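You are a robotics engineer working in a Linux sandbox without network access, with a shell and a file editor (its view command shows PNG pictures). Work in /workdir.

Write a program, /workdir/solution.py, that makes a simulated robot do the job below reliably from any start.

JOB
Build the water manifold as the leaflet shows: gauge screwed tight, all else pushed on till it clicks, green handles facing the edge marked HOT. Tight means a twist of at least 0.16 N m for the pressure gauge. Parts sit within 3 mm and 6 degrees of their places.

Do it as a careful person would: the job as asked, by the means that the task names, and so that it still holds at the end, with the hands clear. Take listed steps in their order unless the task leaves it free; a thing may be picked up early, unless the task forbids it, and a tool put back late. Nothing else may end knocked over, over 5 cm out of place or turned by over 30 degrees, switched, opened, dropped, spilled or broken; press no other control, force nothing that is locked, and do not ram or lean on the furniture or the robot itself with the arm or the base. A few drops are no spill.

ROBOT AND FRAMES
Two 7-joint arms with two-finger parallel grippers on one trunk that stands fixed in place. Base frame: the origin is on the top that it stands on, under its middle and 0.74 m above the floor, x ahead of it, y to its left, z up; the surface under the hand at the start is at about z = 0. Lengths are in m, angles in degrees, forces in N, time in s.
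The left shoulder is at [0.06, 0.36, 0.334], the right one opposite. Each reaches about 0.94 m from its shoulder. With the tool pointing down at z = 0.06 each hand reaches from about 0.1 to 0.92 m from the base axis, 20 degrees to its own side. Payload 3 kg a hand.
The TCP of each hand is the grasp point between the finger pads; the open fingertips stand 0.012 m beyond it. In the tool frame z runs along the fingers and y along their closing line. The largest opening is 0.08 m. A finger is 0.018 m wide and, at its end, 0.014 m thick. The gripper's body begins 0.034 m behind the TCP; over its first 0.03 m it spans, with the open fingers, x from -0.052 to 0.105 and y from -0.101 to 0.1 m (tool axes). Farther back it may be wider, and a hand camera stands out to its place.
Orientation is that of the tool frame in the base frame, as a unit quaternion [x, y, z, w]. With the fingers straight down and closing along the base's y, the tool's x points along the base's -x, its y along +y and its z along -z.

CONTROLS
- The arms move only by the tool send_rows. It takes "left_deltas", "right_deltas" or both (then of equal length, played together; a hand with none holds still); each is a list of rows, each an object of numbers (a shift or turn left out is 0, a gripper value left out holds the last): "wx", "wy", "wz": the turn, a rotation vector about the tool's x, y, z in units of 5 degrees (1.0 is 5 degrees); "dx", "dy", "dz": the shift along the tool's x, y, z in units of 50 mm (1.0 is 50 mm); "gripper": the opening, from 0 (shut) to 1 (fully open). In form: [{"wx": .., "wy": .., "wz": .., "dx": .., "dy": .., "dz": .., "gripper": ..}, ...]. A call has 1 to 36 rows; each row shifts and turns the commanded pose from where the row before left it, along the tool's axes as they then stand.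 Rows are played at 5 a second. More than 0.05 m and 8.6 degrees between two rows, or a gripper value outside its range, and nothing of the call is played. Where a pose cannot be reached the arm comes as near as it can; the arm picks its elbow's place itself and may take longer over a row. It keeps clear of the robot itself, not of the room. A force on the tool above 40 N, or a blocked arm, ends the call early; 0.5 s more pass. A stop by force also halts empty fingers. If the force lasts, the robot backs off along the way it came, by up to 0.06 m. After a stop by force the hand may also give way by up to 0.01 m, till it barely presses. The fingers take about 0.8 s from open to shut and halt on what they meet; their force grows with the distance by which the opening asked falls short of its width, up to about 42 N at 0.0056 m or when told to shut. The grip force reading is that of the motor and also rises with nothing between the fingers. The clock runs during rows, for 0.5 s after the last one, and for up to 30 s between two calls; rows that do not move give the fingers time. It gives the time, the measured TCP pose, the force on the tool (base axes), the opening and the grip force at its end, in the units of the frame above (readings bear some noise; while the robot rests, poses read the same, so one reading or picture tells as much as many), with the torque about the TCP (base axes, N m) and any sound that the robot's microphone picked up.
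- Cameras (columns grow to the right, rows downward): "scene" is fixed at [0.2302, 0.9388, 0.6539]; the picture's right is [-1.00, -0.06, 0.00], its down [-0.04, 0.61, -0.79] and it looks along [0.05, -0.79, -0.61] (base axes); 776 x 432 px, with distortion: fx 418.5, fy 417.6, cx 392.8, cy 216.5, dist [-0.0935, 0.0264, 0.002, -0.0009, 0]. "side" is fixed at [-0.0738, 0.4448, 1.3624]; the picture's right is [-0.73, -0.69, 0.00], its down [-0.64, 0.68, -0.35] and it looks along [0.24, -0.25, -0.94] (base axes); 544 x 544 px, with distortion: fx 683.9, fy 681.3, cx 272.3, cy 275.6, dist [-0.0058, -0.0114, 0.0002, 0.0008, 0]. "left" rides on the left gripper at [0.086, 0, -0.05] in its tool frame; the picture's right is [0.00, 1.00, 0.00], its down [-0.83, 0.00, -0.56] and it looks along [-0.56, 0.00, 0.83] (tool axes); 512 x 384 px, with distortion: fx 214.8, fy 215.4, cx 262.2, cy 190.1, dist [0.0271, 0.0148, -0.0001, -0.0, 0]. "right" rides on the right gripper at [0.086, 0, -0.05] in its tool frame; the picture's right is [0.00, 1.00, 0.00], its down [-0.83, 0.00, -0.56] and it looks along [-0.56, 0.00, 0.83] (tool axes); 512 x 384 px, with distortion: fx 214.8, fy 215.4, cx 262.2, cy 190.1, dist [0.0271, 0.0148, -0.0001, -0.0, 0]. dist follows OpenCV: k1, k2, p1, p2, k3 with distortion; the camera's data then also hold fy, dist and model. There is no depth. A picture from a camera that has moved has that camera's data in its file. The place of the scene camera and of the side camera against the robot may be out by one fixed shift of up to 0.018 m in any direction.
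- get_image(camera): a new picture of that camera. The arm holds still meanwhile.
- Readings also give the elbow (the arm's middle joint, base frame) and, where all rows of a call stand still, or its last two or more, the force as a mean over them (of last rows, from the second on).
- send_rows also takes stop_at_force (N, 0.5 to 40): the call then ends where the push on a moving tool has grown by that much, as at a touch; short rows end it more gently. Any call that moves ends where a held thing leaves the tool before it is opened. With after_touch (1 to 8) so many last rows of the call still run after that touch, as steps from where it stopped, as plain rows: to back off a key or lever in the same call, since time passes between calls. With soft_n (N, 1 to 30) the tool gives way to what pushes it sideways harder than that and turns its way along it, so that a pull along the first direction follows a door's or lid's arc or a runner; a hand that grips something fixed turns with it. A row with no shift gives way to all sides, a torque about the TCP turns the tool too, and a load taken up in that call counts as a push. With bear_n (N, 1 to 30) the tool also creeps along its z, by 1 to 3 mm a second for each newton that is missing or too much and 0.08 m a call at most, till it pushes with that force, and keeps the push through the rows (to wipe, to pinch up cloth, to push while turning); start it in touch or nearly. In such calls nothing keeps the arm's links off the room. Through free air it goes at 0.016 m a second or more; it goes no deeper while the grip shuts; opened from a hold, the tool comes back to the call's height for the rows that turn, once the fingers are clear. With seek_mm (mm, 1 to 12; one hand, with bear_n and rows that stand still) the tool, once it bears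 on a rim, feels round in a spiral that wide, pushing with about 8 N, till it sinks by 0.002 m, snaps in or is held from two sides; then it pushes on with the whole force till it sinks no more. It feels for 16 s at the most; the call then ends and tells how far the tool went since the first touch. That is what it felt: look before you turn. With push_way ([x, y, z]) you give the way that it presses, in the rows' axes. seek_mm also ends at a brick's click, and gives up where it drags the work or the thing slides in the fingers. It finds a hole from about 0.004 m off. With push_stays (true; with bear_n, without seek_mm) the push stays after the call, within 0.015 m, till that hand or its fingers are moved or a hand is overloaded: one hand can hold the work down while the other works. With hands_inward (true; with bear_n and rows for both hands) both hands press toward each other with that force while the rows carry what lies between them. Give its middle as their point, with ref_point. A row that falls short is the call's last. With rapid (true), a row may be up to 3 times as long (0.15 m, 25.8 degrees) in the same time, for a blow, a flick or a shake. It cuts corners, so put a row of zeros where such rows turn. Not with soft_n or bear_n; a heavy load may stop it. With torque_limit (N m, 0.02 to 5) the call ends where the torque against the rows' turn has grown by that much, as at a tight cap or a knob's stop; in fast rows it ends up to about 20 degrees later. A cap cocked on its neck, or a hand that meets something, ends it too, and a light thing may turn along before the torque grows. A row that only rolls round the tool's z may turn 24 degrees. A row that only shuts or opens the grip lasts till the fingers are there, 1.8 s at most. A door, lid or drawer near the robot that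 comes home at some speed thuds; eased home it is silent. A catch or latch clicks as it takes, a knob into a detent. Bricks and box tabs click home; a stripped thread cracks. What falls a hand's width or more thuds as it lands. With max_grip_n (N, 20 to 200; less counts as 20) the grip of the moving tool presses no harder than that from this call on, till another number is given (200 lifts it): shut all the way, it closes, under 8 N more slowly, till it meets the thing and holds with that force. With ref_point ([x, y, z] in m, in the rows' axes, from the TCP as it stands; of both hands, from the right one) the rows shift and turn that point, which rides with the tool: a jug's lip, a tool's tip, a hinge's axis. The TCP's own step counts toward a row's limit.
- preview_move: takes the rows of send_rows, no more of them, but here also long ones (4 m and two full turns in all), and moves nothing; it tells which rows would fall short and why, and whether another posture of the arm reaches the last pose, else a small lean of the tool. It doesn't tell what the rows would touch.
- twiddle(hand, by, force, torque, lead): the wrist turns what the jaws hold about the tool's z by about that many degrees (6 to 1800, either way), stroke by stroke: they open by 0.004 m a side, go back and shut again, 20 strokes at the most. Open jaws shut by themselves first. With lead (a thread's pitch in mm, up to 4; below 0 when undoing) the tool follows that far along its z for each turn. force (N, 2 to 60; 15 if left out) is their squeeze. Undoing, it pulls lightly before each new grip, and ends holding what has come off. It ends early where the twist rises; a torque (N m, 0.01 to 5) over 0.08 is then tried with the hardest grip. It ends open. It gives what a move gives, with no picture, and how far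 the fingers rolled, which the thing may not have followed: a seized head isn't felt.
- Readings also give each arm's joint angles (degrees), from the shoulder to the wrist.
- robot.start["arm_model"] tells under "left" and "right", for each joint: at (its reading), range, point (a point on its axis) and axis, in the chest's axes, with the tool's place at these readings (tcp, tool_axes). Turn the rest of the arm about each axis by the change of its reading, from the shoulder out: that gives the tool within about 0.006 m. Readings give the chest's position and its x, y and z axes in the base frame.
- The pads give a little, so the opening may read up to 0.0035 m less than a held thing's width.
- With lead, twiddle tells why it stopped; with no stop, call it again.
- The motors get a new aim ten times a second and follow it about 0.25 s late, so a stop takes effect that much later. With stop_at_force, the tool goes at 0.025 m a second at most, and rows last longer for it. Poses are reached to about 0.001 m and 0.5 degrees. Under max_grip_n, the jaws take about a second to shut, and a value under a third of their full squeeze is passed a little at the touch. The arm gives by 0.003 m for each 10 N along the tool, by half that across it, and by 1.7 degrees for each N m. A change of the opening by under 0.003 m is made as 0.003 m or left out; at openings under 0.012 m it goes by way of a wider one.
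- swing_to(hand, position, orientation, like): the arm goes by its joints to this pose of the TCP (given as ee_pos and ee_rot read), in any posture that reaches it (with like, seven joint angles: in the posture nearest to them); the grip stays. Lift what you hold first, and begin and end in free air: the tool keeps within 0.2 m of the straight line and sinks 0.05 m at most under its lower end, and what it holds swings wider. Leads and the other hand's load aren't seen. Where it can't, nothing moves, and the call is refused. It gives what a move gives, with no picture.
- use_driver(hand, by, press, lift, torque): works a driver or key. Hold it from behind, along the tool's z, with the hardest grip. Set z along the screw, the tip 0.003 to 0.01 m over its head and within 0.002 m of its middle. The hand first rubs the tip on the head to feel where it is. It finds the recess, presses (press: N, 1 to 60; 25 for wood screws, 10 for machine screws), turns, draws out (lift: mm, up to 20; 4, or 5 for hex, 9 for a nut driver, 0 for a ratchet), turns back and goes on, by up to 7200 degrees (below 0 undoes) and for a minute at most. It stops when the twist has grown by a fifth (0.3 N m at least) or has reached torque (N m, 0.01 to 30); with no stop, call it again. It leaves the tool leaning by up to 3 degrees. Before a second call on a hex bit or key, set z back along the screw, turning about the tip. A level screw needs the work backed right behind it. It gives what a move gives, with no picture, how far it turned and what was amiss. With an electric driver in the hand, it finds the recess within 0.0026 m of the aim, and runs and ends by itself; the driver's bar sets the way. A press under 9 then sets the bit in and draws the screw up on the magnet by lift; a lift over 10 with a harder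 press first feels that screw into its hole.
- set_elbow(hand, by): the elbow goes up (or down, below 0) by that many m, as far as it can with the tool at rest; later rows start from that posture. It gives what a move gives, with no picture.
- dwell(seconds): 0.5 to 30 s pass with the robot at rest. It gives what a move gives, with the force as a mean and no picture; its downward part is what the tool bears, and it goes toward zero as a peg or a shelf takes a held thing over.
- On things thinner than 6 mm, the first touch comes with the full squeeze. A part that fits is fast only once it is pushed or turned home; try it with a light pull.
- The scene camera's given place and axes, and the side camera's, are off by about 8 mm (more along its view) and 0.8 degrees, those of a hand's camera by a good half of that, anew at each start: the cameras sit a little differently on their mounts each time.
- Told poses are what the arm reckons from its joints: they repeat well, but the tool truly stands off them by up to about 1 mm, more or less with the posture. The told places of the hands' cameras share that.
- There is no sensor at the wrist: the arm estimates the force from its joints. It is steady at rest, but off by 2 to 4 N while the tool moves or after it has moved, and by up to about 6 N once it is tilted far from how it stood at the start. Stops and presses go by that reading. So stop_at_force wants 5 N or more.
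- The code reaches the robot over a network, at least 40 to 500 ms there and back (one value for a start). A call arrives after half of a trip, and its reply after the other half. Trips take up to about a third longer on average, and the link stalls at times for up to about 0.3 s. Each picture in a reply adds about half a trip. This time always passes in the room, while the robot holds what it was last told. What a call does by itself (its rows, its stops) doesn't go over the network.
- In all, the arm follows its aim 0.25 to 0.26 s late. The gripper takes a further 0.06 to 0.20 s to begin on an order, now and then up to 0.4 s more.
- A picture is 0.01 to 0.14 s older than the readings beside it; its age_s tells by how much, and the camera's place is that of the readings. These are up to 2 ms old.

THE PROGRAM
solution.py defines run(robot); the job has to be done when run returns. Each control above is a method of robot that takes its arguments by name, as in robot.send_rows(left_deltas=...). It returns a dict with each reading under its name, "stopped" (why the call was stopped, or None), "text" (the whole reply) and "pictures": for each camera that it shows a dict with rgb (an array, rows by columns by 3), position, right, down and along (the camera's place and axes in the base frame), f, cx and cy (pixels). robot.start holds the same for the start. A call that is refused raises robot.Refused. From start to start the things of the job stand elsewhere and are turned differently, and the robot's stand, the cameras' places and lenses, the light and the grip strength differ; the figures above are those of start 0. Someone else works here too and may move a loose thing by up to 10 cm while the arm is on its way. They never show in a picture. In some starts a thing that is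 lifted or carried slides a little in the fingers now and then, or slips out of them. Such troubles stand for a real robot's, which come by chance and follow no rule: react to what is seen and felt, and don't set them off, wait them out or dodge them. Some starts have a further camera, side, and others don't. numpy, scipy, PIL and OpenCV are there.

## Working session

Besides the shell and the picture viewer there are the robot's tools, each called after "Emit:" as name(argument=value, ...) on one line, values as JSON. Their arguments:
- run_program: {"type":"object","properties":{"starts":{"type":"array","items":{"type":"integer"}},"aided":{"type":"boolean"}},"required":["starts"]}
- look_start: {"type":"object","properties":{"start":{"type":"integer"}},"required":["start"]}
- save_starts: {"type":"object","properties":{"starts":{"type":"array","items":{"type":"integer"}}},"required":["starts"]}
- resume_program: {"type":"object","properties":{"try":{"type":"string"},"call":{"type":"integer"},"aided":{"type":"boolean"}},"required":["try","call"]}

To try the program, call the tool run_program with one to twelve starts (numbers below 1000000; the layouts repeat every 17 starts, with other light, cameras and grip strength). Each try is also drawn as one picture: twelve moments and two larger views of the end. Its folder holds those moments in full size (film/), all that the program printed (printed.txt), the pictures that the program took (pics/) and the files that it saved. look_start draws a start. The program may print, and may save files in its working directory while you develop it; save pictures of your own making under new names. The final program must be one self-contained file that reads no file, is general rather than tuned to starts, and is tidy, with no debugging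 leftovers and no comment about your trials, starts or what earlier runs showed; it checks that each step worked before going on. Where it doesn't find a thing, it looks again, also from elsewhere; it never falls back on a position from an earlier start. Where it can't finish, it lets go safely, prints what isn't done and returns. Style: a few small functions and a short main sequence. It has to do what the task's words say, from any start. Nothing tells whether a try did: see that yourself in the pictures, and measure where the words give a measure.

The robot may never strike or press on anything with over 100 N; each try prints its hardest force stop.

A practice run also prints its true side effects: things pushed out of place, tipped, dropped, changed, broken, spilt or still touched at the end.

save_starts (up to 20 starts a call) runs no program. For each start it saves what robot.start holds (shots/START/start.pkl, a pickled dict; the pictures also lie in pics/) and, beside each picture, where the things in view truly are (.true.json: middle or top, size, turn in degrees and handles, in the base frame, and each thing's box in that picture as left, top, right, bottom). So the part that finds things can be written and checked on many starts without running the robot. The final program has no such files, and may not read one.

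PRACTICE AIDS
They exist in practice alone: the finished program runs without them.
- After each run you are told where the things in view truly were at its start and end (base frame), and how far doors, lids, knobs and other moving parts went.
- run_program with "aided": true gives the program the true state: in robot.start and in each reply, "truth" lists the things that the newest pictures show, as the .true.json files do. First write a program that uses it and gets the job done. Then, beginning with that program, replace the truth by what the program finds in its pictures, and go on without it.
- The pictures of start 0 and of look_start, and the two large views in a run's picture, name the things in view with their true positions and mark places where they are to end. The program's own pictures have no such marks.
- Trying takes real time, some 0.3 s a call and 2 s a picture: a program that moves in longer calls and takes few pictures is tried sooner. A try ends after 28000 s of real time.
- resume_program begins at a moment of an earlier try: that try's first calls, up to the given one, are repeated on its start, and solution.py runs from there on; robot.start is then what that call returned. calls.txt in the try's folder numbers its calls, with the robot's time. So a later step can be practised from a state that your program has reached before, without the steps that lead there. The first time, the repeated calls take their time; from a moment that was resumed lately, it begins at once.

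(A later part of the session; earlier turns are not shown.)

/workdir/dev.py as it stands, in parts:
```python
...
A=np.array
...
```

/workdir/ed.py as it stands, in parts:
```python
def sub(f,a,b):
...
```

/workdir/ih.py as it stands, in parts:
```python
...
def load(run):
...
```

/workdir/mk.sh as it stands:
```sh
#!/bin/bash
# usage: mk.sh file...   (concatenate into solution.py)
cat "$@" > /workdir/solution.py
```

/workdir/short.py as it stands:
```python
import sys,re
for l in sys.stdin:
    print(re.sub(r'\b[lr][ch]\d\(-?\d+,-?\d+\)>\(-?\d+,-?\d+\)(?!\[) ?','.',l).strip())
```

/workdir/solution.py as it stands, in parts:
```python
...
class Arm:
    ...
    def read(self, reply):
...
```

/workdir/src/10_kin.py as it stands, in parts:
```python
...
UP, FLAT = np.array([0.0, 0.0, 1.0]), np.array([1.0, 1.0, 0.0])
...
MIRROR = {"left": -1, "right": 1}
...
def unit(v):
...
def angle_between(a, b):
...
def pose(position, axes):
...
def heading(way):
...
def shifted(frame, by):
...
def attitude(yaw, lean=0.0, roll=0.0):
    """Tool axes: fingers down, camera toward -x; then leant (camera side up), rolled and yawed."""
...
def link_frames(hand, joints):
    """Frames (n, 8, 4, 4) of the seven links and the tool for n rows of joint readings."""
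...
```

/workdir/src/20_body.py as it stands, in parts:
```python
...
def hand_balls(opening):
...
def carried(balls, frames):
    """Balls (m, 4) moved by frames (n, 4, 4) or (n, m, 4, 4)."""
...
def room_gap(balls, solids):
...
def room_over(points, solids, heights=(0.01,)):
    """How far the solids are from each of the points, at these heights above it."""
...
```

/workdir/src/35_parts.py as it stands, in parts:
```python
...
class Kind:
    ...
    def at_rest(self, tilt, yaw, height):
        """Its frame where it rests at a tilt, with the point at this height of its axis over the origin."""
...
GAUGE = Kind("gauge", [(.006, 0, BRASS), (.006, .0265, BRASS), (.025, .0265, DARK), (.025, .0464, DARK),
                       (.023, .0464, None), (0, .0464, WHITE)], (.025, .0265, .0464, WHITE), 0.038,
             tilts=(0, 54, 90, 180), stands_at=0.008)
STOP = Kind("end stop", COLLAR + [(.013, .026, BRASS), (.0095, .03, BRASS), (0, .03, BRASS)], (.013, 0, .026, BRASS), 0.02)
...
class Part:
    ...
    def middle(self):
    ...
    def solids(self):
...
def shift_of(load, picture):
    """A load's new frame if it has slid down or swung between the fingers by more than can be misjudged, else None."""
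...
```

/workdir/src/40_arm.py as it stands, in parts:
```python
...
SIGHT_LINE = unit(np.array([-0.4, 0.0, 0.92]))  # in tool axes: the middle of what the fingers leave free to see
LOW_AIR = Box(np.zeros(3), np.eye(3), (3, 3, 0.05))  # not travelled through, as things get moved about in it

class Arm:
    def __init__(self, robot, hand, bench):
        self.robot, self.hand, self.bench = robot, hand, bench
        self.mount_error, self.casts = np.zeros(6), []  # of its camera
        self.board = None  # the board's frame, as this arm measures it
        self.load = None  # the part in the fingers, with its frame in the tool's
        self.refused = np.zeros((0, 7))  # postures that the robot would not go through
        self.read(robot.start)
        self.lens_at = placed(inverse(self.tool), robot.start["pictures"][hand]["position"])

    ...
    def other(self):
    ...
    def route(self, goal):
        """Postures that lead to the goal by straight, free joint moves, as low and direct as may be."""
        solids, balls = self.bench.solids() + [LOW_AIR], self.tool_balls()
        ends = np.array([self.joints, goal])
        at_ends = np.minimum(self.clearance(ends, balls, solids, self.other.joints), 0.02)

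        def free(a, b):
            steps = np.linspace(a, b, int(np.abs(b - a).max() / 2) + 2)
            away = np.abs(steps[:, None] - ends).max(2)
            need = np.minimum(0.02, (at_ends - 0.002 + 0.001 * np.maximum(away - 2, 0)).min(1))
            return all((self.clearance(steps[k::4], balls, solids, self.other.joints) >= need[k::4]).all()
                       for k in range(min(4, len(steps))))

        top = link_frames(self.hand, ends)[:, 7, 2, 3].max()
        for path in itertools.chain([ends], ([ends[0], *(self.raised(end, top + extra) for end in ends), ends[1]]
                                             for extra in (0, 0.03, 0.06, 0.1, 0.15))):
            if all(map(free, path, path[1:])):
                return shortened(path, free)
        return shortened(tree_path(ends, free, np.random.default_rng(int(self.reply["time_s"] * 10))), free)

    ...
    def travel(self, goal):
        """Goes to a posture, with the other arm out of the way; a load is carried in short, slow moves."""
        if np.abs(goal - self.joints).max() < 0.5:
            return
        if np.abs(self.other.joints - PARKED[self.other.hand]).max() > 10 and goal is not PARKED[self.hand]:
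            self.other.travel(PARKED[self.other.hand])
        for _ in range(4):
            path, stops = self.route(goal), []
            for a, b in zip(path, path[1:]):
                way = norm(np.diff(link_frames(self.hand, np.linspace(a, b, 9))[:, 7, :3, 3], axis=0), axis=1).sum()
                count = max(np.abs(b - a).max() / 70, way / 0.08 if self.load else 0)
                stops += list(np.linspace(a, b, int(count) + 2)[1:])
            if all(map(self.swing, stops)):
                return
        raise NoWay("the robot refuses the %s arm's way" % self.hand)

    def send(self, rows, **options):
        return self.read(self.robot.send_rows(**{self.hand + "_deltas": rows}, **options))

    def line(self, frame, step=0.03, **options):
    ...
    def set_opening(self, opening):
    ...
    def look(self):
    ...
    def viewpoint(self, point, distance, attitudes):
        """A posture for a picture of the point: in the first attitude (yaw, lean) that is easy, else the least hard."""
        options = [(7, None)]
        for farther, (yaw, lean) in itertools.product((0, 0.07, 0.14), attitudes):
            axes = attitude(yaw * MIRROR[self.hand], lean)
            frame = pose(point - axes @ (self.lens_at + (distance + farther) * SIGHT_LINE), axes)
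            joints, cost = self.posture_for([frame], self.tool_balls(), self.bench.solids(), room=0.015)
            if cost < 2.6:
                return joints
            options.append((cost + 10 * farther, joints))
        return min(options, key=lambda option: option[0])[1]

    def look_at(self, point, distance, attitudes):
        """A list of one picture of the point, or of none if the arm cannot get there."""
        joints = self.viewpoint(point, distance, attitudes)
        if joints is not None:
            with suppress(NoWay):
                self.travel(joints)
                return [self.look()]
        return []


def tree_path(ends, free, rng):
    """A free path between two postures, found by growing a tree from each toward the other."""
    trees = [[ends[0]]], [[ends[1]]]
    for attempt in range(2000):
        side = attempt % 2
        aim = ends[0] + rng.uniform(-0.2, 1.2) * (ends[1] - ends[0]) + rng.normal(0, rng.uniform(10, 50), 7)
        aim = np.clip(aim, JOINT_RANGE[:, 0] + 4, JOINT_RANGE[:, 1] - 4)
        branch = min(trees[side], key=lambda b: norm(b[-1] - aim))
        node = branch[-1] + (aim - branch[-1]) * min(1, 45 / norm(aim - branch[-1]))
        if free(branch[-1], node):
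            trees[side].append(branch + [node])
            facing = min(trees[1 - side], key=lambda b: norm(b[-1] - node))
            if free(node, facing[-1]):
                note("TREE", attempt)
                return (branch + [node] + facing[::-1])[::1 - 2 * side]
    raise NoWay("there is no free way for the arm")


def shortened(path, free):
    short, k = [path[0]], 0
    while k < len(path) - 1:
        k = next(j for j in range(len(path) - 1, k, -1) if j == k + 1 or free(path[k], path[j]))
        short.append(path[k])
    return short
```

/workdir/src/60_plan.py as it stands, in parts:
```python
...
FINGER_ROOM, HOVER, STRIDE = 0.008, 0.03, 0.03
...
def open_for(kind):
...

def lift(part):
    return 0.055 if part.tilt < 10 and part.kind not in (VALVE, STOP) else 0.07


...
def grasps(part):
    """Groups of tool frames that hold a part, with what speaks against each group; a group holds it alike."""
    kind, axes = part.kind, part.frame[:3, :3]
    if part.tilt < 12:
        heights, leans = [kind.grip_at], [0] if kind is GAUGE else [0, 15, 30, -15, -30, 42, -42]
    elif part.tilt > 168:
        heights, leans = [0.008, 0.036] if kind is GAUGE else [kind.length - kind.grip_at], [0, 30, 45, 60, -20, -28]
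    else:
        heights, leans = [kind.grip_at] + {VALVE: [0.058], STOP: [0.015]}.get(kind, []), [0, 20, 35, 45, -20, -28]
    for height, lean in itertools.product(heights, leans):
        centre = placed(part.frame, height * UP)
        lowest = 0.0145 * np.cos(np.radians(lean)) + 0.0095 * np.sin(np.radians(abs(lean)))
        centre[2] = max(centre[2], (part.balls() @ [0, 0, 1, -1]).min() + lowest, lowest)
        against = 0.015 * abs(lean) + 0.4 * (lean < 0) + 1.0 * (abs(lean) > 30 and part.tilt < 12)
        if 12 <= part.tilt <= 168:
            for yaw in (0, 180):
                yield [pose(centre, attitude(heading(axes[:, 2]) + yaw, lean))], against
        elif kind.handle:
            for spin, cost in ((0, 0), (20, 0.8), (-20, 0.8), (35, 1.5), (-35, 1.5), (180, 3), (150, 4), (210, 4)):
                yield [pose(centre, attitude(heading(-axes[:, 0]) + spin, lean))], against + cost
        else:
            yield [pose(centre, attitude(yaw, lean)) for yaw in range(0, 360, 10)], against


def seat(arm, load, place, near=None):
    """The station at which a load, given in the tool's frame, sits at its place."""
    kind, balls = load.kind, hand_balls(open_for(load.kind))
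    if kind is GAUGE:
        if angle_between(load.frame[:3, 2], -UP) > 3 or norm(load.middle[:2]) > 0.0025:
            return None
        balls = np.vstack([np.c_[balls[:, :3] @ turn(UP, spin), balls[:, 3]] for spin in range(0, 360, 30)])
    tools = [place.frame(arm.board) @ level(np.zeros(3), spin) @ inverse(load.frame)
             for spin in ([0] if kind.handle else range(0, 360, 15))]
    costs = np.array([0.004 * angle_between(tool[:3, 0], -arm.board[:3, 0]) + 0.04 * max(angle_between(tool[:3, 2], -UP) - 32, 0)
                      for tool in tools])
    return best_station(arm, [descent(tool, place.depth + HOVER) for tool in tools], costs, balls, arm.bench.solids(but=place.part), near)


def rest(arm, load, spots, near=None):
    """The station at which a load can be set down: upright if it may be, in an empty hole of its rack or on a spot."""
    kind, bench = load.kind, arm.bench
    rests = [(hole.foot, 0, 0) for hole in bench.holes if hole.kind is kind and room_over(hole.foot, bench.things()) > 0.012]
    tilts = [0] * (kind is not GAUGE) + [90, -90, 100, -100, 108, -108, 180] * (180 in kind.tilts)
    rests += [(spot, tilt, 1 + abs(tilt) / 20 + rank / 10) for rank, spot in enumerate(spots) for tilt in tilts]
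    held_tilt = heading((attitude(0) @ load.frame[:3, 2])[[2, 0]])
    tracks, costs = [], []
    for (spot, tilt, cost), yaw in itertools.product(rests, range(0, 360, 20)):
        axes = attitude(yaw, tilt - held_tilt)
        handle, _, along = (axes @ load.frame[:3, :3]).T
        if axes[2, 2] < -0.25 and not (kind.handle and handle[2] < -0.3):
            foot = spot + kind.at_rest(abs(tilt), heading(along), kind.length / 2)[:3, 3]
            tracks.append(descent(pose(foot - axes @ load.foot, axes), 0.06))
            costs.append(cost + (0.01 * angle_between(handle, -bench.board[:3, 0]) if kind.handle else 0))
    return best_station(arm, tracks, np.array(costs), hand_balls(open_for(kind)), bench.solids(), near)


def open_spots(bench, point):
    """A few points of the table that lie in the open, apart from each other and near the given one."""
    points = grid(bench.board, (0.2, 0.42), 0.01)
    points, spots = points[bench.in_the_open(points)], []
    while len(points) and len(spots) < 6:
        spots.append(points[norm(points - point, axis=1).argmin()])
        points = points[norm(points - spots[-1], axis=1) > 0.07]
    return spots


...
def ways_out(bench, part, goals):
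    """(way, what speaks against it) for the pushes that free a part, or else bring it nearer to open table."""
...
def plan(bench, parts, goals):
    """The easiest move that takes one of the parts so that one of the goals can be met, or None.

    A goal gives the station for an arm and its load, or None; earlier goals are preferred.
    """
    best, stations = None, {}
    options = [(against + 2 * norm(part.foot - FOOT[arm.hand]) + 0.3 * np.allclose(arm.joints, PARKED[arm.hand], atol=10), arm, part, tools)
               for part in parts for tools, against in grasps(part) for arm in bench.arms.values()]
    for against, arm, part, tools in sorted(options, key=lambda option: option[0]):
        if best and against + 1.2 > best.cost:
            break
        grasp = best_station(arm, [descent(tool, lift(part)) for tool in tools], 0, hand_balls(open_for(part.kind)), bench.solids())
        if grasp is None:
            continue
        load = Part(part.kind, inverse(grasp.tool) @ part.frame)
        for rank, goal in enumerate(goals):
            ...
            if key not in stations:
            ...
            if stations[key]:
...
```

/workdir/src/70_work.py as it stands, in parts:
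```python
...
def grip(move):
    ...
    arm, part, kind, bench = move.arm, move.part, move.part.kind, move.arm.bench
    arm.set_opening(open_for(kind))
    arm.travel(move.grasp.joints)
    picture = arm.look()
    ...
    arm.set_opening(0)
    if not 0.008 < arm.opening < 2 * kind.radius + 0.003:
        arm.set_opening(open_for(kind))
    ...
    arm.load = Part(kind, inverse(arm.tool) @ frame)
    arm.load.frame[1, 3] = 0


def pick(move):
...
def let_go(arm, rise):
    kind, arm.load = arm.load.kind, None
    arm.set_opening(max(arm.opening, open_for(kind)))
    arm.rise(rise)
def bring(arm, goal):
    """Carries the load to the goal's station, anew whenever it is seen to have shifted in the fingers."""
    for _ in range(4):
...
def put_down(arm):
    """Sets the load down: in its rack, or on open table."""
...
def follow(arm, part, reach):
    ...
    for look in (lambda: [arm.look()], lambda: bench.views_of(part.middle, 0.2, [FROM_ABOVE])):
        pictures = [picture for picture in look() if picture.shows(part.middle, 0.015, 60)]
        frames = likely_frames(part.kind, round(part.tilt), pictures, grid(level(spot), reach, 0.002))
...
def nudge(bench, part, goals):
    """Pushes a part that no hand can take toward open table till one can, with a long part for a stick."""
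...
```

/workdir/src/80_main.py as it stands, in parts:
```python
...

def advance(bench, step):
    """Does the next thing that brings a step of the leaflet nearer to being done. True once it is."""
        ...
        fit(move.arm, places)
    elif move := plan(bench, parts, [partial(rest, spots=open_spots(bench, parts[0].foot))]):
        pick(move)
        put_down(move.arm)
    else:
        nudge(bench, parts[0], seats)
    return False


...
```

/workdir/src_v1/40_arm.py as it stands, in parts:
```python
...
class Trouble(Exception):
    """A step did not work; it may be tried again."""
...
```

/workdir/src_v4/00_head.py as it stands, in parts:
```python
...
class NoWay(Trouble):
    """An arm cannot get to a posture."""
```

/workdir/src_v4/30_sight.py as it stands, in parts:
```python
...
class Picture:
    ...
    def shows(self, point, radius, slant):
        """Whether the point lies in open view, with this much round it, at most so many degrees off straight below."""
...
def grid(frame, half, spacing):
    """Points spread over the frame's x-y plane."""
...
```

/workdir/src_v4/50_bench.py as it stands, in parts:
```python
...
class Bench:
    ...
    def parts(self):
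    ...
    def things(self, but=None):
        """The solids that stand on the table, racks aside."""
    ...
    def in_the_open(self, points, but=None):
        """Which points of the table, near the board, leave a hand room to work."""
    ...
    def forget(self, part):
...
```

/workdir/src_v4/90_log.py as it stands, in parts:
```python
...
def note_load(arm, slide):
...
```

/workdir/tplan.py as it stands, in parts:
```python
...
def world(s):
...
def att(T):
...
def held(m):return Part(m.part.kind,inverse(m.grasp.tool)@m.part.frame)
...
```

```bash
cd /workdir; cp -r src src_v5; cat ed.py; cat > e7.py <<'EOF'
from ed import *
sub('40_arm.py','''        for _ in range(4):
            path, stops = self.route(goal), []
            for a, b in zip(path, path[1:]):
                way = norm(np.diff(link_frames(self.hand, np.linspace(a, b, 9))[:, 7, :3, 3], axis=0), axis=1).sum()
                count = max(np.abs(b - a).max() / 70, way / 0.08 if self.load else 0)
                stops += list(np.linspace(a, b, int(count) + 2)[1:])
            if all(map(self.swing, stops)):
                return
        raise NoWay("the robot refuses the %s arm's way" % self.hand)
''','''        for _ in range(4):
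            path, stops = self.route(goal), []
            for a, b in zip(path, path[1:]):
                way = norm(np.diff(link_frames(self.hand, np.linspace(a, b, 9))[:, 7, :3, 3], axis=0), axis=1).sum()
                count = max(np.abs(b - a).max() / 70, way / 0.08 if self.load else 0)
                stops += list(np.linspace(a, b, int(count) + 2)[1:])
            if not path:
                break
            if all(map(self.swing, stops)):
                return
        self.refused = np.vstack([self.refused, goal])
        raise NoWay("there is no way for the %s arm" % self.hand)
''')
sub('40_arm.py','''    raise NoWay("there is no free way for the arm")
''','''    return []
''')
sub('40_arm.py','''"""A free path between two postures, found by growing a tree from each toward the other."""''','''"""A free path between two postures, found by growing a tree from each toward the other. Empty if none is."""''')
sub('40_arm.py','''    short, k = [path[0]], 0''','''    short, k = path[:1], 0''')
sub('40_arm.py','''        for path in itertools.chain([ends], (''','''        for path in itertools.chain([list(ends)], (''')
sub('40_arm.py','''        self.refused = np.zeros((0, 7))  # postures that the robot would not go through''','''        self.refused = np.zeros((0, 7))  # postures that it could not get to''')
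sub('40_arm.py','''        for farther, (yaw, lean) in itertools.product((0, 0.07, 0.14), attitudes):
            axes = attitude(yaw * MIRROR[self.hand], lean)
            frame = pose(point - axes @ (self.lens_at + (distance + farther) * SIGHT_LINE), axes)
''','''        sights = PAST_LOAD if self.load else [SIGHT_LINE]
        for farther, (yaw, lean), sight in itertools.product((0, 0.07, 0.14), attitudes, sights):
            axes = attitude(yaw * MIRROR[self.hand], lean)
            frame = pose(point - axes @ (self.lens_at + (distance + farther) * sight), axes)
''')
sub('40_arm.py','''LOW_AIR =''','''PAST_LOAD = unit(SIGHT_LINE + [[0, 0.35, 0], [0, -0.35, 0]])
LOW_AIR =''')
sub('70_work.py','''picture.shows(part.middle, 0.015, 60)]''','''picture.shows(part.middle, 0.006, 65)]''')
sub('70_work.py','''    for _ in range(4):
        station = goal(arm, arm.load, near=arm.joints)
        if station is None:
            raise Trouble("there is no room for the hand with the %s" % arm.load.kind.name)
        arm.travel(station.joints)
        frame = shift_of(arm.load, arm.look())
        note_load(arm, frame is not None)
        if frame is None:
            return station
        arm.load.frame = frame
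    raise Trouble("the %s keeps shifting in the fingers" % arm.load.kind.name)
''','''    for _ in range(5):
        station = goal(arm, arm.load, near=arm.joints)
        if station is None:
            break
        with suppress(NoWay):
            arm.travel(station.joints)
            frame = shift_of(arm.load, arm.look())
            note_load(arm, frame is not None)
            if frame is None:
                return station
            arm.load.frame = frame
    raise Trouble("the hand cannot bring the %s where it should go" % arm.load.kind.name)
''')
sub('70_work.py','''anew whenever it is seen to have shifted in the fingers."""''','''anew if there is no way there or it shifts in the fingers."""''')
sub('70_work.py','''    if not 0.008 < arm.opening < 2 * kind.radius + 0.003:''','''    if not 0.008 < arm.opening < open_for(kind) - 0.009:''')
sub('70_work.py','''    arm.load.frame[1, 3] = 0
''','''    arm.load.frame[1, 3] = -np.round(arm.load.frame[1, 2]) * kind.length / 2  # the fingers centre it
''')
sub('60_plan.py','''            for yaw in (0, 180):
                yield [pose(centre, attitude(heading(axes[:, 2]) + yaw, lean))], against
''','''            by_its_ends = (90, 270) if kind is STOP and height == kind.length / 2 else ()
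            for yaw in (0, 180) + by_its_ends:
                yield [pose(centre, attitude(heading(axes[:, 2]) + yaw, lean))], against + 4 * (yaw in by_its_ends)
''')
sub('60_plan.py','''    held_tilt = heading((attitude(0) @ load.frame[:3, 2])[[2, 0]])
''','''    x, y, z = attitude(0) @ load.frame[:3, 2]
    held_tilt = heading([z + abs(y), x])
''')
sub('60_plan.py','''kind.at_rest(abs(tilt), heading(along), kind.length / 2)''','''kind.at_rest(angle_between(along, UP), heading(along), kind.length / 2)''')
sub('60_plan.py','''    """A few points of the table that lie in the open, apart from each other and near the given one."""
    points = grid(bench.board, (0.2, 0.42), 0.01)
    points, spots = points[bench.in_the_open(points)], []
    while len(points) and len(spots) < 6:
        spots.append(points[norm(points - point, axis=1).argmin()])
        points = points[norm(points - spots[-1], axis=1) > 0.07]
    return spots
''','''    """A few points of the table that lie well in the open, apart from each other and near the given one."""
    points = grid(bench.board, (0.2, 0.42), 0.01)
    points = points[bench.in_the_open(points)]
    room = room_over(points, bench.racks + bench.things(), (0.01, 0.1, 0.2))
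    points, spots = points[np.argsort(norm(points - point, axis=1) - 5 * np.minimum(room, 0.09))], []
    while len(points) and len(spots) < 6:
        spots.append(points[0])
        points = points[norm(points - points[0], axis=1) > 0.07]
    return spots


def in_the_way(bench, part, goals):
    """The parts on the table that keep a hand from taking this one to one of the goals."""
    near = [other for other in bench.loose if other is not part and norm(other.middle - part.middle) < 0.14
            and room_over(other.foot, bench.racks) > 0]
    loose, bench.loose = bench.loose, [other for other in bench.loose if other not in near]
    move, bench.loose = near and plan(bench, [part], goals), loose
    balls = hand_balls(open_for(part.kind))
    return [other for other in near if move and room_gap(carried(balls, move.grasp.track), other.solids()).min() < 0.008]
''')
sub('80_main.py','''    elif move := plan(bench, parts, [partial(rest, spots=open_spots(bench, parts[0].foot))]):
        pick(move)
        put_down(move.arm)
    else:
        nudge(bench, parts[0], seats)
    return False
''','''    else:
        make_ready(bench, parts, seats)
    return False
''')
sub('80_main.py','''def advance(bench, step):''','''def make_ready(bench, parts, seats):
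    """Where no part can go straight to its place: sets one, or what is in its way, down elsewhere, or pushes it."""
    aside = [partial(rest, spots=open_spots(bench, parts[0].foot))]
    if move := plan(bench, parts, aside) or plan(bench, in_the_way(bench, parts[0], aside), aside):
        pick(move)
        put_down(move.arm)
    else:
        nudge(bench, parts[0], seats)


def advance(bench, step):''')
EOF
python e7.py; cat dev.py; cat o1.txt | python short.py | cut -c1-260
```

```text
def sub(f,a,b):
    f='/workdir/src/'+f+'.py';s=open(f).read();assert s.count(a)==1,(f,s.count(a),a);open(f,'w').write(s.replace(a,b))
def between(f,a,b,new):
    f='/workdir/src/'+f+'.py';s=open(f).read();i=s.index(a);j=s.index(b,i) if b else len(s);open(f,'w').write(s[:i]+new+s[j:])
import glob
exec(''.join(open(f).read() for f in sorted(glob.glob('/workdir/src/[0-8]*.py'))))
np.set_printoptions(suppress=True,linewidth=200,precision=3)
A=np.array
import json,types,pickle,time
MOUNT=None
def load_run(d,skip0=True):
    global MOUNT
    st=pickle.load(open('/workdir/shots/0/start.pkl','rb'));p=st['pictures']['right']
    MOUNT=pose([.0864,0,-.0505],np.transpose([[0,1,0],[-.827,0,-.562],[-.562,0,.827]]))
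    arms={h:types.SimpleNamespace(hand=h,mount_error=np.zeros(6),casts=[],opening=.08,tool=None,load=None) for h in HANDS};P=[]
    for f in sorted(glob.glob(d+'/pics/*t.png')):
        if skip0 and '/000_' in f:continue
        j=json.load(open(f[:-4]+'.json'));j['rgb']=cv2.imread(f)[:,:,::-1];a=arms[f[:-4].split('_')[-1]]
        a.tool=pose(j['position'],np.transpose([j['right'],j['down'],j['along']]))@np.linalg.inv(MOUNT)
        P.append(Picture(j,a));P[-1].name=f
    return arms,P
def show(ims,cols,name='a',sc=1):
    ims=[np.dstack([i]*3)*255 if i.ndim==2 else (i[...,::-1]*118 if i.dtype!=np.uint8 else i) for i in ims]
    h=max(i.shape[0] for i in ims)+1;w=max(i.shape[1] for i in ims)+1;M=np.zeros((h*((len(ims)+cols-1)//cols),w*cols,3),'u1')
    for k,i in enumerate(ims):r,c=divmod(k,cols);M[r*h:r*h+i.shape[0],c*w:c*w+i.shape[1]]=i.clip(0,255)
    cv2.imwrite(f'/workdir/v/{name}.png',cv2.resize(M,None,fx=sc,fy=sc,interpolation=cv2.INTER_AREA if sc<1 else cv2.INTER_NEAREST))
def truth(s):
    import fake;return fake.Fake(s%17,globals()).start['truth']
def overlay(p,lines,centre,half=60,sc=4,dots=()):
    c=p.project(centre).round().astype(int);M=np.float32([[sc,0,-(c[0]-half)*sc],[0,sc,-(c[1]-half)*sc]])
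    im=cv2.warpAffine((p.rgb[...,::-1]*118).clip(0,255).astype('u1'),M,(2*half*sc,2*half*sc),flags=cv2.INTER_CUBIC)
    for l in lines:
        u=(p.project(l)-c+half)*sc
        if np.abs(u).max()<9000:cv2.polylines(im,[(u*16).astype(np.int32)],False,(255,255,0),1,cv2.LINE_AA,4)
    for d,col in dots:
        for u in ((p.project(d)-c+half)*sc).reshape(-1,2):cv2.circle(im,tuple(int(x) for x in u.clip(-99,9999)),1,col,-1)
    return im
def circ(F,z,r):
    t=np.linspace(0,2*np.pi,50);return placed(F,np.c_[r*np.cos(t),r*np.sin(t),z+0*t])
E11=np.r_[A([9.06,.81,8.54])/1e3,np.radians([.21,-.02,.3])]
0 57 ..lh6(120,-15)>(1,-15)[3.1,2.6] STICK l arrestor(0, 30) [167. 455.] >105(15,45)t15f-0.0c4.5 [159. 484.] lh3(-110,-15)>(2,-15)[4.1,4.6]
5 40 ...STICK l arrestor(0, 15) [166. 399.] >90(0,45)t30f0.0c11.1 >75(-15,45)t30f0.0c7.9 [174. 458.] lh6(-110,-15)>(14,-15)[4.5,2.9]
6 75 ..lh6(70,0)>(-9,0)[3.6,2.3] STICK l red stub(30, 42) [207. 459.] >-15(30,45)t3f0.0c3.7 [236. 451.] lh3(70,15)>(-21,15)[4.8,4.5]
7 63 ..lh6(120,-15)>(3,-15)[2.9,2.6] STICK l red stub(30, 42) [201. 446.] >0(45,45)t3f0.0c3.8 [231. 446.] lh3(70,15)>(-10,15)[4.6,4.5]Traceback (most recent call last):
  File "/workdir/e7.py", line 2, in <module>
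    sub('40_arm.py','''        for _ in range(4):
    ~~~^^^^^^^^^^^^^^^^^^^^^^^^^^^^^^^^^^^^^^^^^^
                path, stops = self.route(goal), []
                ^^^^^^^^^^^^^^^^^^^^^^^^^^^^^^^^^^
    ...<18 lines>...
            raise NoWay("there is no way for the %s arm" % self.hand)
            ^^^^^^^^^^^^^^^^^^^^^^^^^^^^^^^^^^^^^^^^^^^^^^^^^^^^^^^^^
    ''')
    ^^^^
  File "/workdir/ed.py", line 2, in sub
    f='/workdir/src/'+f+'.py';s=open(f).read();assert s.count(a)==1,(f,s.count(a),a);open(f,'w').write(s.replace(a,b))
                                ~~~~^^^
FileNotFoundError: [Errno 2] No such file or directory: '/workdir/src/40_arm.py.py'
```

```bash
cd /workdir; sed -i "s/sub('\([0-9a-z_]*\)\.py'/sub('\1'/" e7.py; python e7.py && python -c "
from tplan import *
b=world(5)
for pt in [(.2,0,0),(.3,.2,0),(.2,.45,0),(.37,-.1,0)]:
    s=open_spots(b,A(pt)); print(pt,[(tuple((p[:2]*1e3).round().astype(int).tolist()),int(room_over(p,b.racks+b.things(),(.01,.1,.2))*1e3)) for p in s])
"; cat x5.py | head -40; cat x3.py | head -60
```

```text
(0.2, 0, 0) [((205, -60), 46), ((155, 90), 50), ((495, -220), 95), ((335, -110), 51), ((485, -40), 67), ((485, 40), 55)]
(0.3, 0.2, 0) [((155, 150), 50), ((505, 420), 77), ((505, 510), 91), ((475, 110), 49), ((465, 570), 96), ((485, 20), 59)]
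(0.2, 0.45, 0) [((465, 550), 96), ((155, 570), 47), ((505, 490), 80), ((355, 440), 49), ((505, 410), 74), ((415, 600), 47)]
(0.37, -0.1, 0) [((495, -220), 95), ((345, -110), 50), ((485, -50), 66), ((485, 30), 57), ((505, -150), 49), ((205, -60), 46)]


def _run(robot):
    global SELF_ROOM, FOOT_ROOM, joint_margin
    b = Bench(robot); a = b.arms["left"]; a.set_opening(0.021)
    b.unseen = [UNSEEN[0], Box(np.array([0.36, 0.15, 0.0]), np.eye(3), (0.16, 0.5, 0.11))]
    rng = np.random.default_rng(int(robot.start["left_ee_pos"][0] * 1e4)); out = []
    def gaps(j):
        B = arm_balls("left", j, a.tool_balls()); far = B[:, 20:]
        return ball_gap(far, FEET), ball_gap(far[:, 3:], B[:, :11]), room_gap(B[:, 10:], b.solids() + [LOW_AIR])
    while len(out) < 45:
        ang, r = rng.uniform(-80, 100), rng.uniform(0.1, 0.16)
        p = FOOT["left"] + r * turn(UP, ang)[:, 0] + rng.uniform(0.09, 0.15) * UP
        J = postures("left", p, attitude(rng.uniform(0, 360), rng.uniform(-60, 60))); J = J[~np.isnan(J).any(1)]
        J = J[np.minimum(J - JOINT_RANGE[:, 0], JOINT_RANGE[:, 1] - J).min(1) > 3]
        if not len(J): continue
        f, s, t = gaps(J); ok = (f > 0.045) & (t > 0.01) & (s > 0.012) & ((s < 0.045) | (joint_margin(J) < 8))
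        if not ok.any(): continue
        goal = J[rng.choice(np.flatnonzero(ok))]; start = goal - [0, 0, 0, 14, 0, 0, 0]
        walk = np.linspace(start, goal, 8); f, s, t = gaps(walk)
        if t.min() < 0.005 or f.min() < 0.045 or a.clearance(start[None], a.tool_balls(), b.solids(), a.other.joints)[0] < 0.01: continue
        try: a.refused = a.refused[:0]; a.travel(start)
        except Trouble as e: print("skip", e); continue
        rec = [(start, a.joints.copy())]
        for j in walk[1:]:
            ok = a.swing(j, 0); rec.append((j, a.joints.copy() if ok else None))
            if not ok: break
        out.append(rec); pickle.dump(out, open("walks.pkl", "wb"))


DATA = []
def keep(tag, pics, extra=None):
    out = []
    for p in pics:
        d = {k: v for k, v in p.__dict__.items() if k not in ("arm", "colours", "shades", "rgb", "covers")}
        d.update(rgb=p.rgb.astype(np.float16), hand=p.arm.hand, mount_error=p.arm.mount_error); out.append(d)
    DATA.append((tag, out, list(TRUTH), extra)); pickle.dump(DATA, open("drops.pkl", "wb"))
def dump(b):
    return dict(board=b.board, fixtures=[(type(s).__name__, s.__dict__) for s in b.fixtures], racks=[s.__dict__ for s in b.racks], loose=[(p.kind.name, p.frame) for p in b.loose])
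def _run(robot):
    b = Bench(robot); b.survey(); note("stock", len(b.loose))
    rng = np.random.default_rng(int(abs(b.board[0, 3]) * 1e7))
    for kind in (GAUGE, ARRESTOR, VALVE, BLUE_STUB, STOP, VALVE, RED_STUB, ARRESTOR, STOP):
        try:
            parts = [p for p in b.loose if p.kind is kind and not b.gone(p, [])]
            places = [p for p in b.places if p.kind is kind]; pl = places[rng.integers(len(places))]
            m = plan(b, parts, [partial(seat, place=pl)])
            if not m: note("no move", kind.name); continue
            a = m.arm; grip(m); p0 = a.look(); a.ease_to(shifted(a.aim, lift(m.part) * UP)); keep("held " + kind.name, [p0, a.look()], a.load.frame)
            st = seat(a, a.load, pl, a.joints); path = a.route(st.joints); f = rng.uniform(0, 1) ** 1.5 * (len(path) - 1); k = int(f)
            a.travel(path[k] + (f - k) * (path[k + 1] - path[k]))
            at = a.tool[:3, 3].copy(); a.load = None; a.set_opening(.08); robot.dwell(seconds=2); note("dropped", kind.name, at)
            keep("far " + kind.name, b.views_of(at * FLAT, .24, FROM_THREE_SIDES), dict(dump(b), at=at))
            ts = [t for t in TRUTH if all(w in t["name"] for w in kind.name.split()) and min([norm(p.middle - t["centre"]) for p in b.loose]) > .012 and t["centre"] not in SEEN]
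            SEEN.extend(t["centre"] for t in ts)
            note("truth", [(t["centre"], t.get("yaw"), t.get("tilt")) for t in ts])
            c = np.array(ts[0]["centre"]) if ts else at * FLAT
            keep("near " + kind.name, b.views_of(c, .15, FROM_THREE_SIDES), dict(dump(b), at=at, true=ts))
        except Trouble as e:
            note("TROUBLE", e)
            for a in b.arms.values():
                if a.load: a.load = None; a.set_opening(.08)
            back_off(b)
SEEN = []
```

```bash
cd /workdir; python - <<'EOF'
from ed import *
sub('60_plan','- 5 * np.minimum(room, 0.09)','- 10 * np.minimum(room, 0.09)')
EOF
cat > t17.py <<'EOF'
# lying stops at random places: which recovery is planned?
from tplan import *
rng=np.random.default_rng(int(sys.argv[1]))
for n in range(int(sys.argv[2])):
    s=rng.integers(17);b=world(s)
    g=next(p for p in b.loose if p.kind is GAUGE);b.forget(g);pl=b.places[0];pl.part=Part(GAUGE,pl.frame(b.board));pl.done=True
    stops=[p for p in b.loose if p.kind is STOP]
    for p,pl in zip(stops[:2],b.steps[1][:2]):b.forget(p);pl.part=Part(STOP,pl.frame(b.board));pl.done=True
    b.forget(stops[2])
    while 1:
        xy=A([rng.uniform(.15,.47),rng.uniform(-.14,.5),0]);z=.018*(abs(xy[0]-.315)<.11 and abs(xy[1]-.19)<.2)
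        F=shifted(STOP.at_rest(90,rng.uniform(0,360),.015),xy+z*UP);p=Part(STOP,F)
        if room_gap(p.balls()[None],b.things()+b.racks)[0]>-.001:break
    b.loose.append(p);seats=[partial(seat,place=b.steps[1][2])];aside=[partial(rest,spots=open_spots(b,p.foot))];t=time.time()
    if m:=plan(b,[p],seats):r='direct'
    elif m:=plan(b,[p],aside):r='aside'+' ENDS'*int(abs(held(m).frame[1,2])>.5)
    elif m:=plan(b,in_the_way(b,p,aside),aside):r='clear '+m.part.kind.name
    else:
        m=plan(b,[x for x in b.loose if x.kind.length>=.1],[partial(shove,part=p,ways=ways_out(b,p,seats))]);r='nudge' if m else 'FAIL'
    print(s,(p.middle*1e3).round(),round(heading(F[:3,2])),r,m and (m.arm.hand[0],att(m.grasp.tool)),round(time.time()-t),flush=True)
EOF
timeout 550 python t17.py 1 30
```

```text
8 [452. -47.  13.] -18 clear valve ('r', (24, 0)) 10
8 [404.  53.  31.] 163 FAIL None 42
16 [279. -12.  31.] 94 aside ('l', (-86, 20)) 1
2 [464. 477.  13.] -99 direct ('l', (-99, 45)) 1
4 [237. -37.  13.] -11 clear valve ('r', (22, 15)) 4
9 [397. 253.  31.] -30 FAIL None 53
7 [317. 153.  31.] 22 FAIL None 63
0 [357. 407.  13.] -147 nudge ('l', (50, 15)) 60
13 [421. 186.  31.] -176 aside ('l', (4, 20)) 4
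4 [422. 413.  13.] -44 aside ENDS ('l', (46, 20)) 2
5 [218. 271.  31.] -70 FAIL None 46
8 [460. -44.  13.] 174 clear valve ('r', (2, 0)) 11
5 [365. 450.  13.] -62 direct ('l', (118, -20)) 0
15 [395.  -3.  31.] -61 FAIL None 47
5 [416. -36.  13.] 135 nudge ('l', (30, 30)) 47
1 [ 277. -138.   13.] 94 direct ('l', (-86, -20)) 1
9 [185. 264.  13.] 137 nudge ('r', (0, 30)) 51
7 [173.  27.  13.] -85 clear valve ('l', (-31, 0)) 4
2 [420. 323.  31.] 131 aside ENDS ('l', (41, 35)) 2
11 [216.  40.  31.] 113 aside ENDS ('r', (-157, 0)) 1
12 [334. 484.  13.] -81 direct ('l', (-81, 45)) 0
5 [405. 347.  31.] -145 FAIL None 60
```

```bash
cd /workdir; cat > e8.py <<'EOF'
from ed import *
sub('60_plan','''            by_its_ends = (90, 270) if kind is STOP and height == kind.length / 2 else ()
            for yaw in (0, 180) + by_its_ends:
                yield [pose(centre, attitude(heading(axes[:, 2]) + yaw, lean))], against + 4 * (yaw in by_its_ends)
''','''            for yaw in range(0, 360, 10 if kind is STOP and height == kind.length / 2 else 180):
                yield [pose(centre, attitude(heading(axes[:, 2]) + yaw, lean))], against + 4 * bool(yaw % 180)
''')
sub('60_plan','''def lift(part):''','''def open_round(part):
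    """The opening that goes round a part; a lying stop is short enough to be taken aslant."""
    return open_for(part.kind) + 0.008 * (part.kind is STOP and 12 < part.tilt < 168)


def lift(part):''')
sub('60_plan','''0, hand_balls(open_for(part.kind)), bench.solids())''','''0, hand_balls(open_round(part)), bench.solids())''')
sub('60_plan','''    balls = hand_balls(open_for(part.kind))
    return [other''','''    balls = hand_balls(open_round(part))
    return [other''')
sub('60_plan','''    kind, balls = load.kind, hand_balls(open_for(load.kind))
    if kind is GAUGE:
        if angle_between(load.frame[:3, 2], -UP) > 3 or norm(load.middle[:2]) > 0.0025:
            return None
''','''    kind, balls = load.kind, hand_balls(open_for(load.kind))
    if abs(load.frame[1, 2]) > 0.1:
        return None
    if kind is GAUGE:
        if angle_between(load.frame[:3, 2], -UP) > 3 or norm(load.middle[:2]) > 0.0025:
            return None
''')
sub('70_work','''    arm.set_opening(open_for(kind))
    arm.travel(move.grasp.joints)''','''    arm.set_opening(open_round(part))
    arm.travel(move.grasp.joints)''')
sub('70_work','''    if not 0.008 < arm.opening < open_for(kind) - 0.009:
        arm.set_opening(open_for(kind))''','''    if not 0.008 < arm.opening < open_round(part) - 0.009:
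        arm.set_opening(open_round(part))''')
sub('70_work','-np.round(arm.load.frame[1, 2]) *','-np.round(arm.load.frame[1, 2], 1) *')
sub('70_work','''arm.set_opening(max(arm.opening, open_for(kind)))''','''arm.set_opening(max(arm.opening + FINGER_ROOM, open_for(kind)))''')
EOF
python e8.py; sed -i "s/^        m=plan(b,\[x for x in b.loose if x.kind.length>=.1\].*/        m=None;r='nudge?'/" t17.py; (timeout 550 python t17.py 1 40 > t1.txt &  timeout 550 python t17.py 2 40 > t2.txt; wait); cat t1.txt t2.txt | awk '{print}' | grep -v direct | cut -c1-70; cat t1.txt t2.txt | wc -l
```

```text
8 [452. -47.  13.] -18 aside ENDS ('r', (112, 20)) 6
8 [404.  53.  31.] 163 nudge? None 4
16 [279. -12.  31.] 94 aside ('l', (-86, 20)) 7
4 [237. -37.  13.] -11 aside ENDS ('r', (-81, -20)) 4
9 [397. 253.  31.] -30 aside ('l', (-180, -20)) 12
7 [317. 153.  31.] 22 nudge? None 4
0 [357. 407.  13.] -147 aside ENDS ('l', (93, 20)) 5
13 [421. 186.  31.] -176 aside ('l', (4, 20)) 18
4 [422. 413.  13.] -44 aside ENDS ('l', (46, 20)) 12
5 [218. 271.  31.] -70 nudge? None 3
8 [460. -44.  13.] 174 aside ENDS ('r', (84, 20)) 5
15 [395.  -3.  31.] -61 aside ENDS ('l', (-11, 20)) 3
5 [416. -36.  13.] 135 clear valve ('r', (-12, 15)) 22
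9 [185. 264.  13.] 137 nudge? None 2
7 [173.  27.  13.] -85 aside ENDS ('r', (35, 20)) 7
2 [420. 323.  31.] 131 aside ENDS ('l', (1, 20)) 19
11 [216.  40.  31.] 113 aside ENDS ('r', (-157, 0)) 14
5 [405. 347.  31.] -145 aside ENDS ('l', (-15, 20)) 5
5 [305.  -5.  31.] 48 aside ENDS ('r', (178, 0)) 5
15 [312. 361.  31.] 106 aside ENDS ('r', (6, 0)) 3
15 [316. -44.  13.] -13 clear valve ('r', (32, 15)) 19
13 [189. 328.  13.] 68 nudge? None 2
15 [318.  57.  31.] 142 nudge? None 4
6 [449. -11.  13.] -4 aside ('r', (-164, -28)) 6
11 [308. 480.  13.] 103 aside ('l', (93, -20)) 3
12 [ 440. -131.   13.] 109 aside ENDS ('r', (19, 0)) 25
7 [409. 262.  31.] 131 aside ENDS ('l', (1, 20)) 7
16 [223. 218.  31.] 140 aside ENDS ('r', (-170, 0)) 3
11 [344. 413.  13.] -96 aside ('l', (84, 0)) 3
13 [325. 356.  31.] -169 aside ('r', (171, 0)) 3
14 [162. -19.  13.] -117 aside ('r', (63, 35)) 3
10 [331. -38.  13.] -17 clear valve ('r', (18, 15)) 12
13 [292. 473.  13.] -17 aside ENDS ('l', (-107, 0)) 4
2 [404. 291.  31.] -56 aside ENDS ('l', (14, 35)) 11
6 [159. -66.  13.] 130 aside ('r', (130, 20)) 7
15 [180. 242.  13.] 94 nudge? None 2
14 [244. 380.  31.] 33 nudge? None 4
4 [332. -45.  13.] 156 clear valve ('r', (22, 15)) 28
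11 [396.  65.  31.] -27 nudge? None 6
11 [299. 303.  31.] 39 aside ENDS ('r', (179, -20)) 5
8 [215. 428.  13.] -115 aside ('l', (65, 20)) 5
1 [423. 271.  31.] 146 aside ENDS ('l', (26, 20)) 33
10 [342. 411.  13.] 158 aside ENDS ('l', (78, 20)) 2
8 [310. 302.  31.] 122 nudge? None 2
8 [212. -32.  13.] 65 aside ('r', (65, 0)) 5
13 [ 185. -126.   13.] -60 aside ENDS ('l', (180, 0)) 6
10 [184. 148.  13.] 176 aside ('r', (-4, 20)) 3
10 [459.   7.  13.] -112 aside ENDS ('r', (18, 20)) 11
16 [162.  50.  13.] -26 aside ENDS ('r', (34, 20)) 5
9 [ 402. -134.   13.] 107 aside ENDS ('r', (-133, 0)) 9
8 [413. -70.  13.] 21 aside ENDS ('r', (121, 20)) 3
0 [167. 108.  13.] 132 aside ENDS ('r', (32, 20)) 23
13 [239. 443.  13.] -14 aside ('l', (136, -20)) 4
8 [171.  -5.  13.] -157 aside ('r', (43, 20)) 4
13 [347. -87.  13.] 92 aside ENDS ('r', (-48, 0)) 4
1 [413. 212.  31.] -75 aside ENDS ('l', (15, 20)) 21
10 [282. 485.  13.] -142 aside ENDS ('l', (-92, 45)) 2
0 [166. 426.  13.] -159 nudge? None 2
16 [440. 287.  13.] 74 nudge? None 2
7 [298. 382.  31.] 42 aside ('l', (72, 45)) 5
7 [302. 238.  31.] -134 nudge? None 2
14 [308. 447.  13.] -95 aside ('l', (-95, 20)) 7
2 [432. -70.  13.] 70 aside ENDS ('r', (-20, 20)) 5
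1 [401. 327.  31.] -33 aside ENDS ('l', (7, 35)) 9
16 [229. 158.  31.] 128 aside ENDS ('r', (-172, 20)) 5
4 [210. 161.  31.] 65 aside ENDS ('r', (-165, 0)) 13
13 [176. -44.  13.] 16 clear valve ('l', (-26, 0)) 41
16 [310.  16.  31.] -171 nudge? None 2
10 [450. 254.  13.] 57 nudge? None 2
80
```

```bash
cd /workdir; grep -n "open_round" src/*.py | cut -c1-150; ./mk.sh src/[0-9]*.py; python -c "import ast;ast.parse(open('solution.py').read())" && wc -l solution.py; cat o1.txt | python short.py | cut -c1-220
```

```text
src/60_plan.py:33:def open_round(part):
src/60_plan.py:140:    balls = hand_balls(open_round(part))
src/60_plan.py:202:        grasp = best_station(arm, [descent(tool, lift(part)) for tool in tools], 0, hand_balls(open_round(part)), bench.solids())
src/70_work.py:13:    arm.set_opening(open_round(part))
src/70_work.py:29:    if not 0.008 < arm.opening < open_round(part) - 0.009:
src/70_work.py:30:        arm.set_opening(open_round(part))
1743 solution.py
0 57 ..lh6(120,-15)>(1,-15)[3.1,2.6] STICK l arrestor(0, 30) [167. 455.] >105(15,45)t15f-0.0c4.5 [159. 484.] lh3(-110,-15)>(2,-15)[4.1,4.6]
5 40 ...STICK l arrestor(0, 15) [166. 399.] >90(0,45)t30f0.0c11.1 >75(-15,45)t30f0.0c7.9 [174. 458.] lh6(-110,-15)>(14,-15)[4.5,2.9]
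6 75 ..lh6(70,0)>(-9,0)[3.6,2.3] STICK l red stub(30, 42) [207. 459.] >-15(30,45)t3f0.0c3.7 [236. 451.] lh3(70,15)>(-21,15)[4.8,4.5]
7 63 ..lh6(120,-15)>(3,-15)[2.9,2.6] STICK l red stub(30, 42) [201. 446.] >0(45,45)t3f0.0c3.8 [231. 446.] lh3(70,15)>(-10,15)[4.6,4.5]
8 97 ..lh6(110,0)>(-10,0)[4.0,2.2] STICK l red stub(30, 42) [212. 462.] >-15(30,45)t3f0.0c3.6 [241. 454.] .
10 78 ..lh6(110,-15)>(0,-15)[3.0,2.6] STICK l arrestor(0, 30) [160. 440.] >75(-15,60)t30f0.0c5.9 [168. 469.] lh3(-100,-15)>(15,-15)[3.9,4.5]
```

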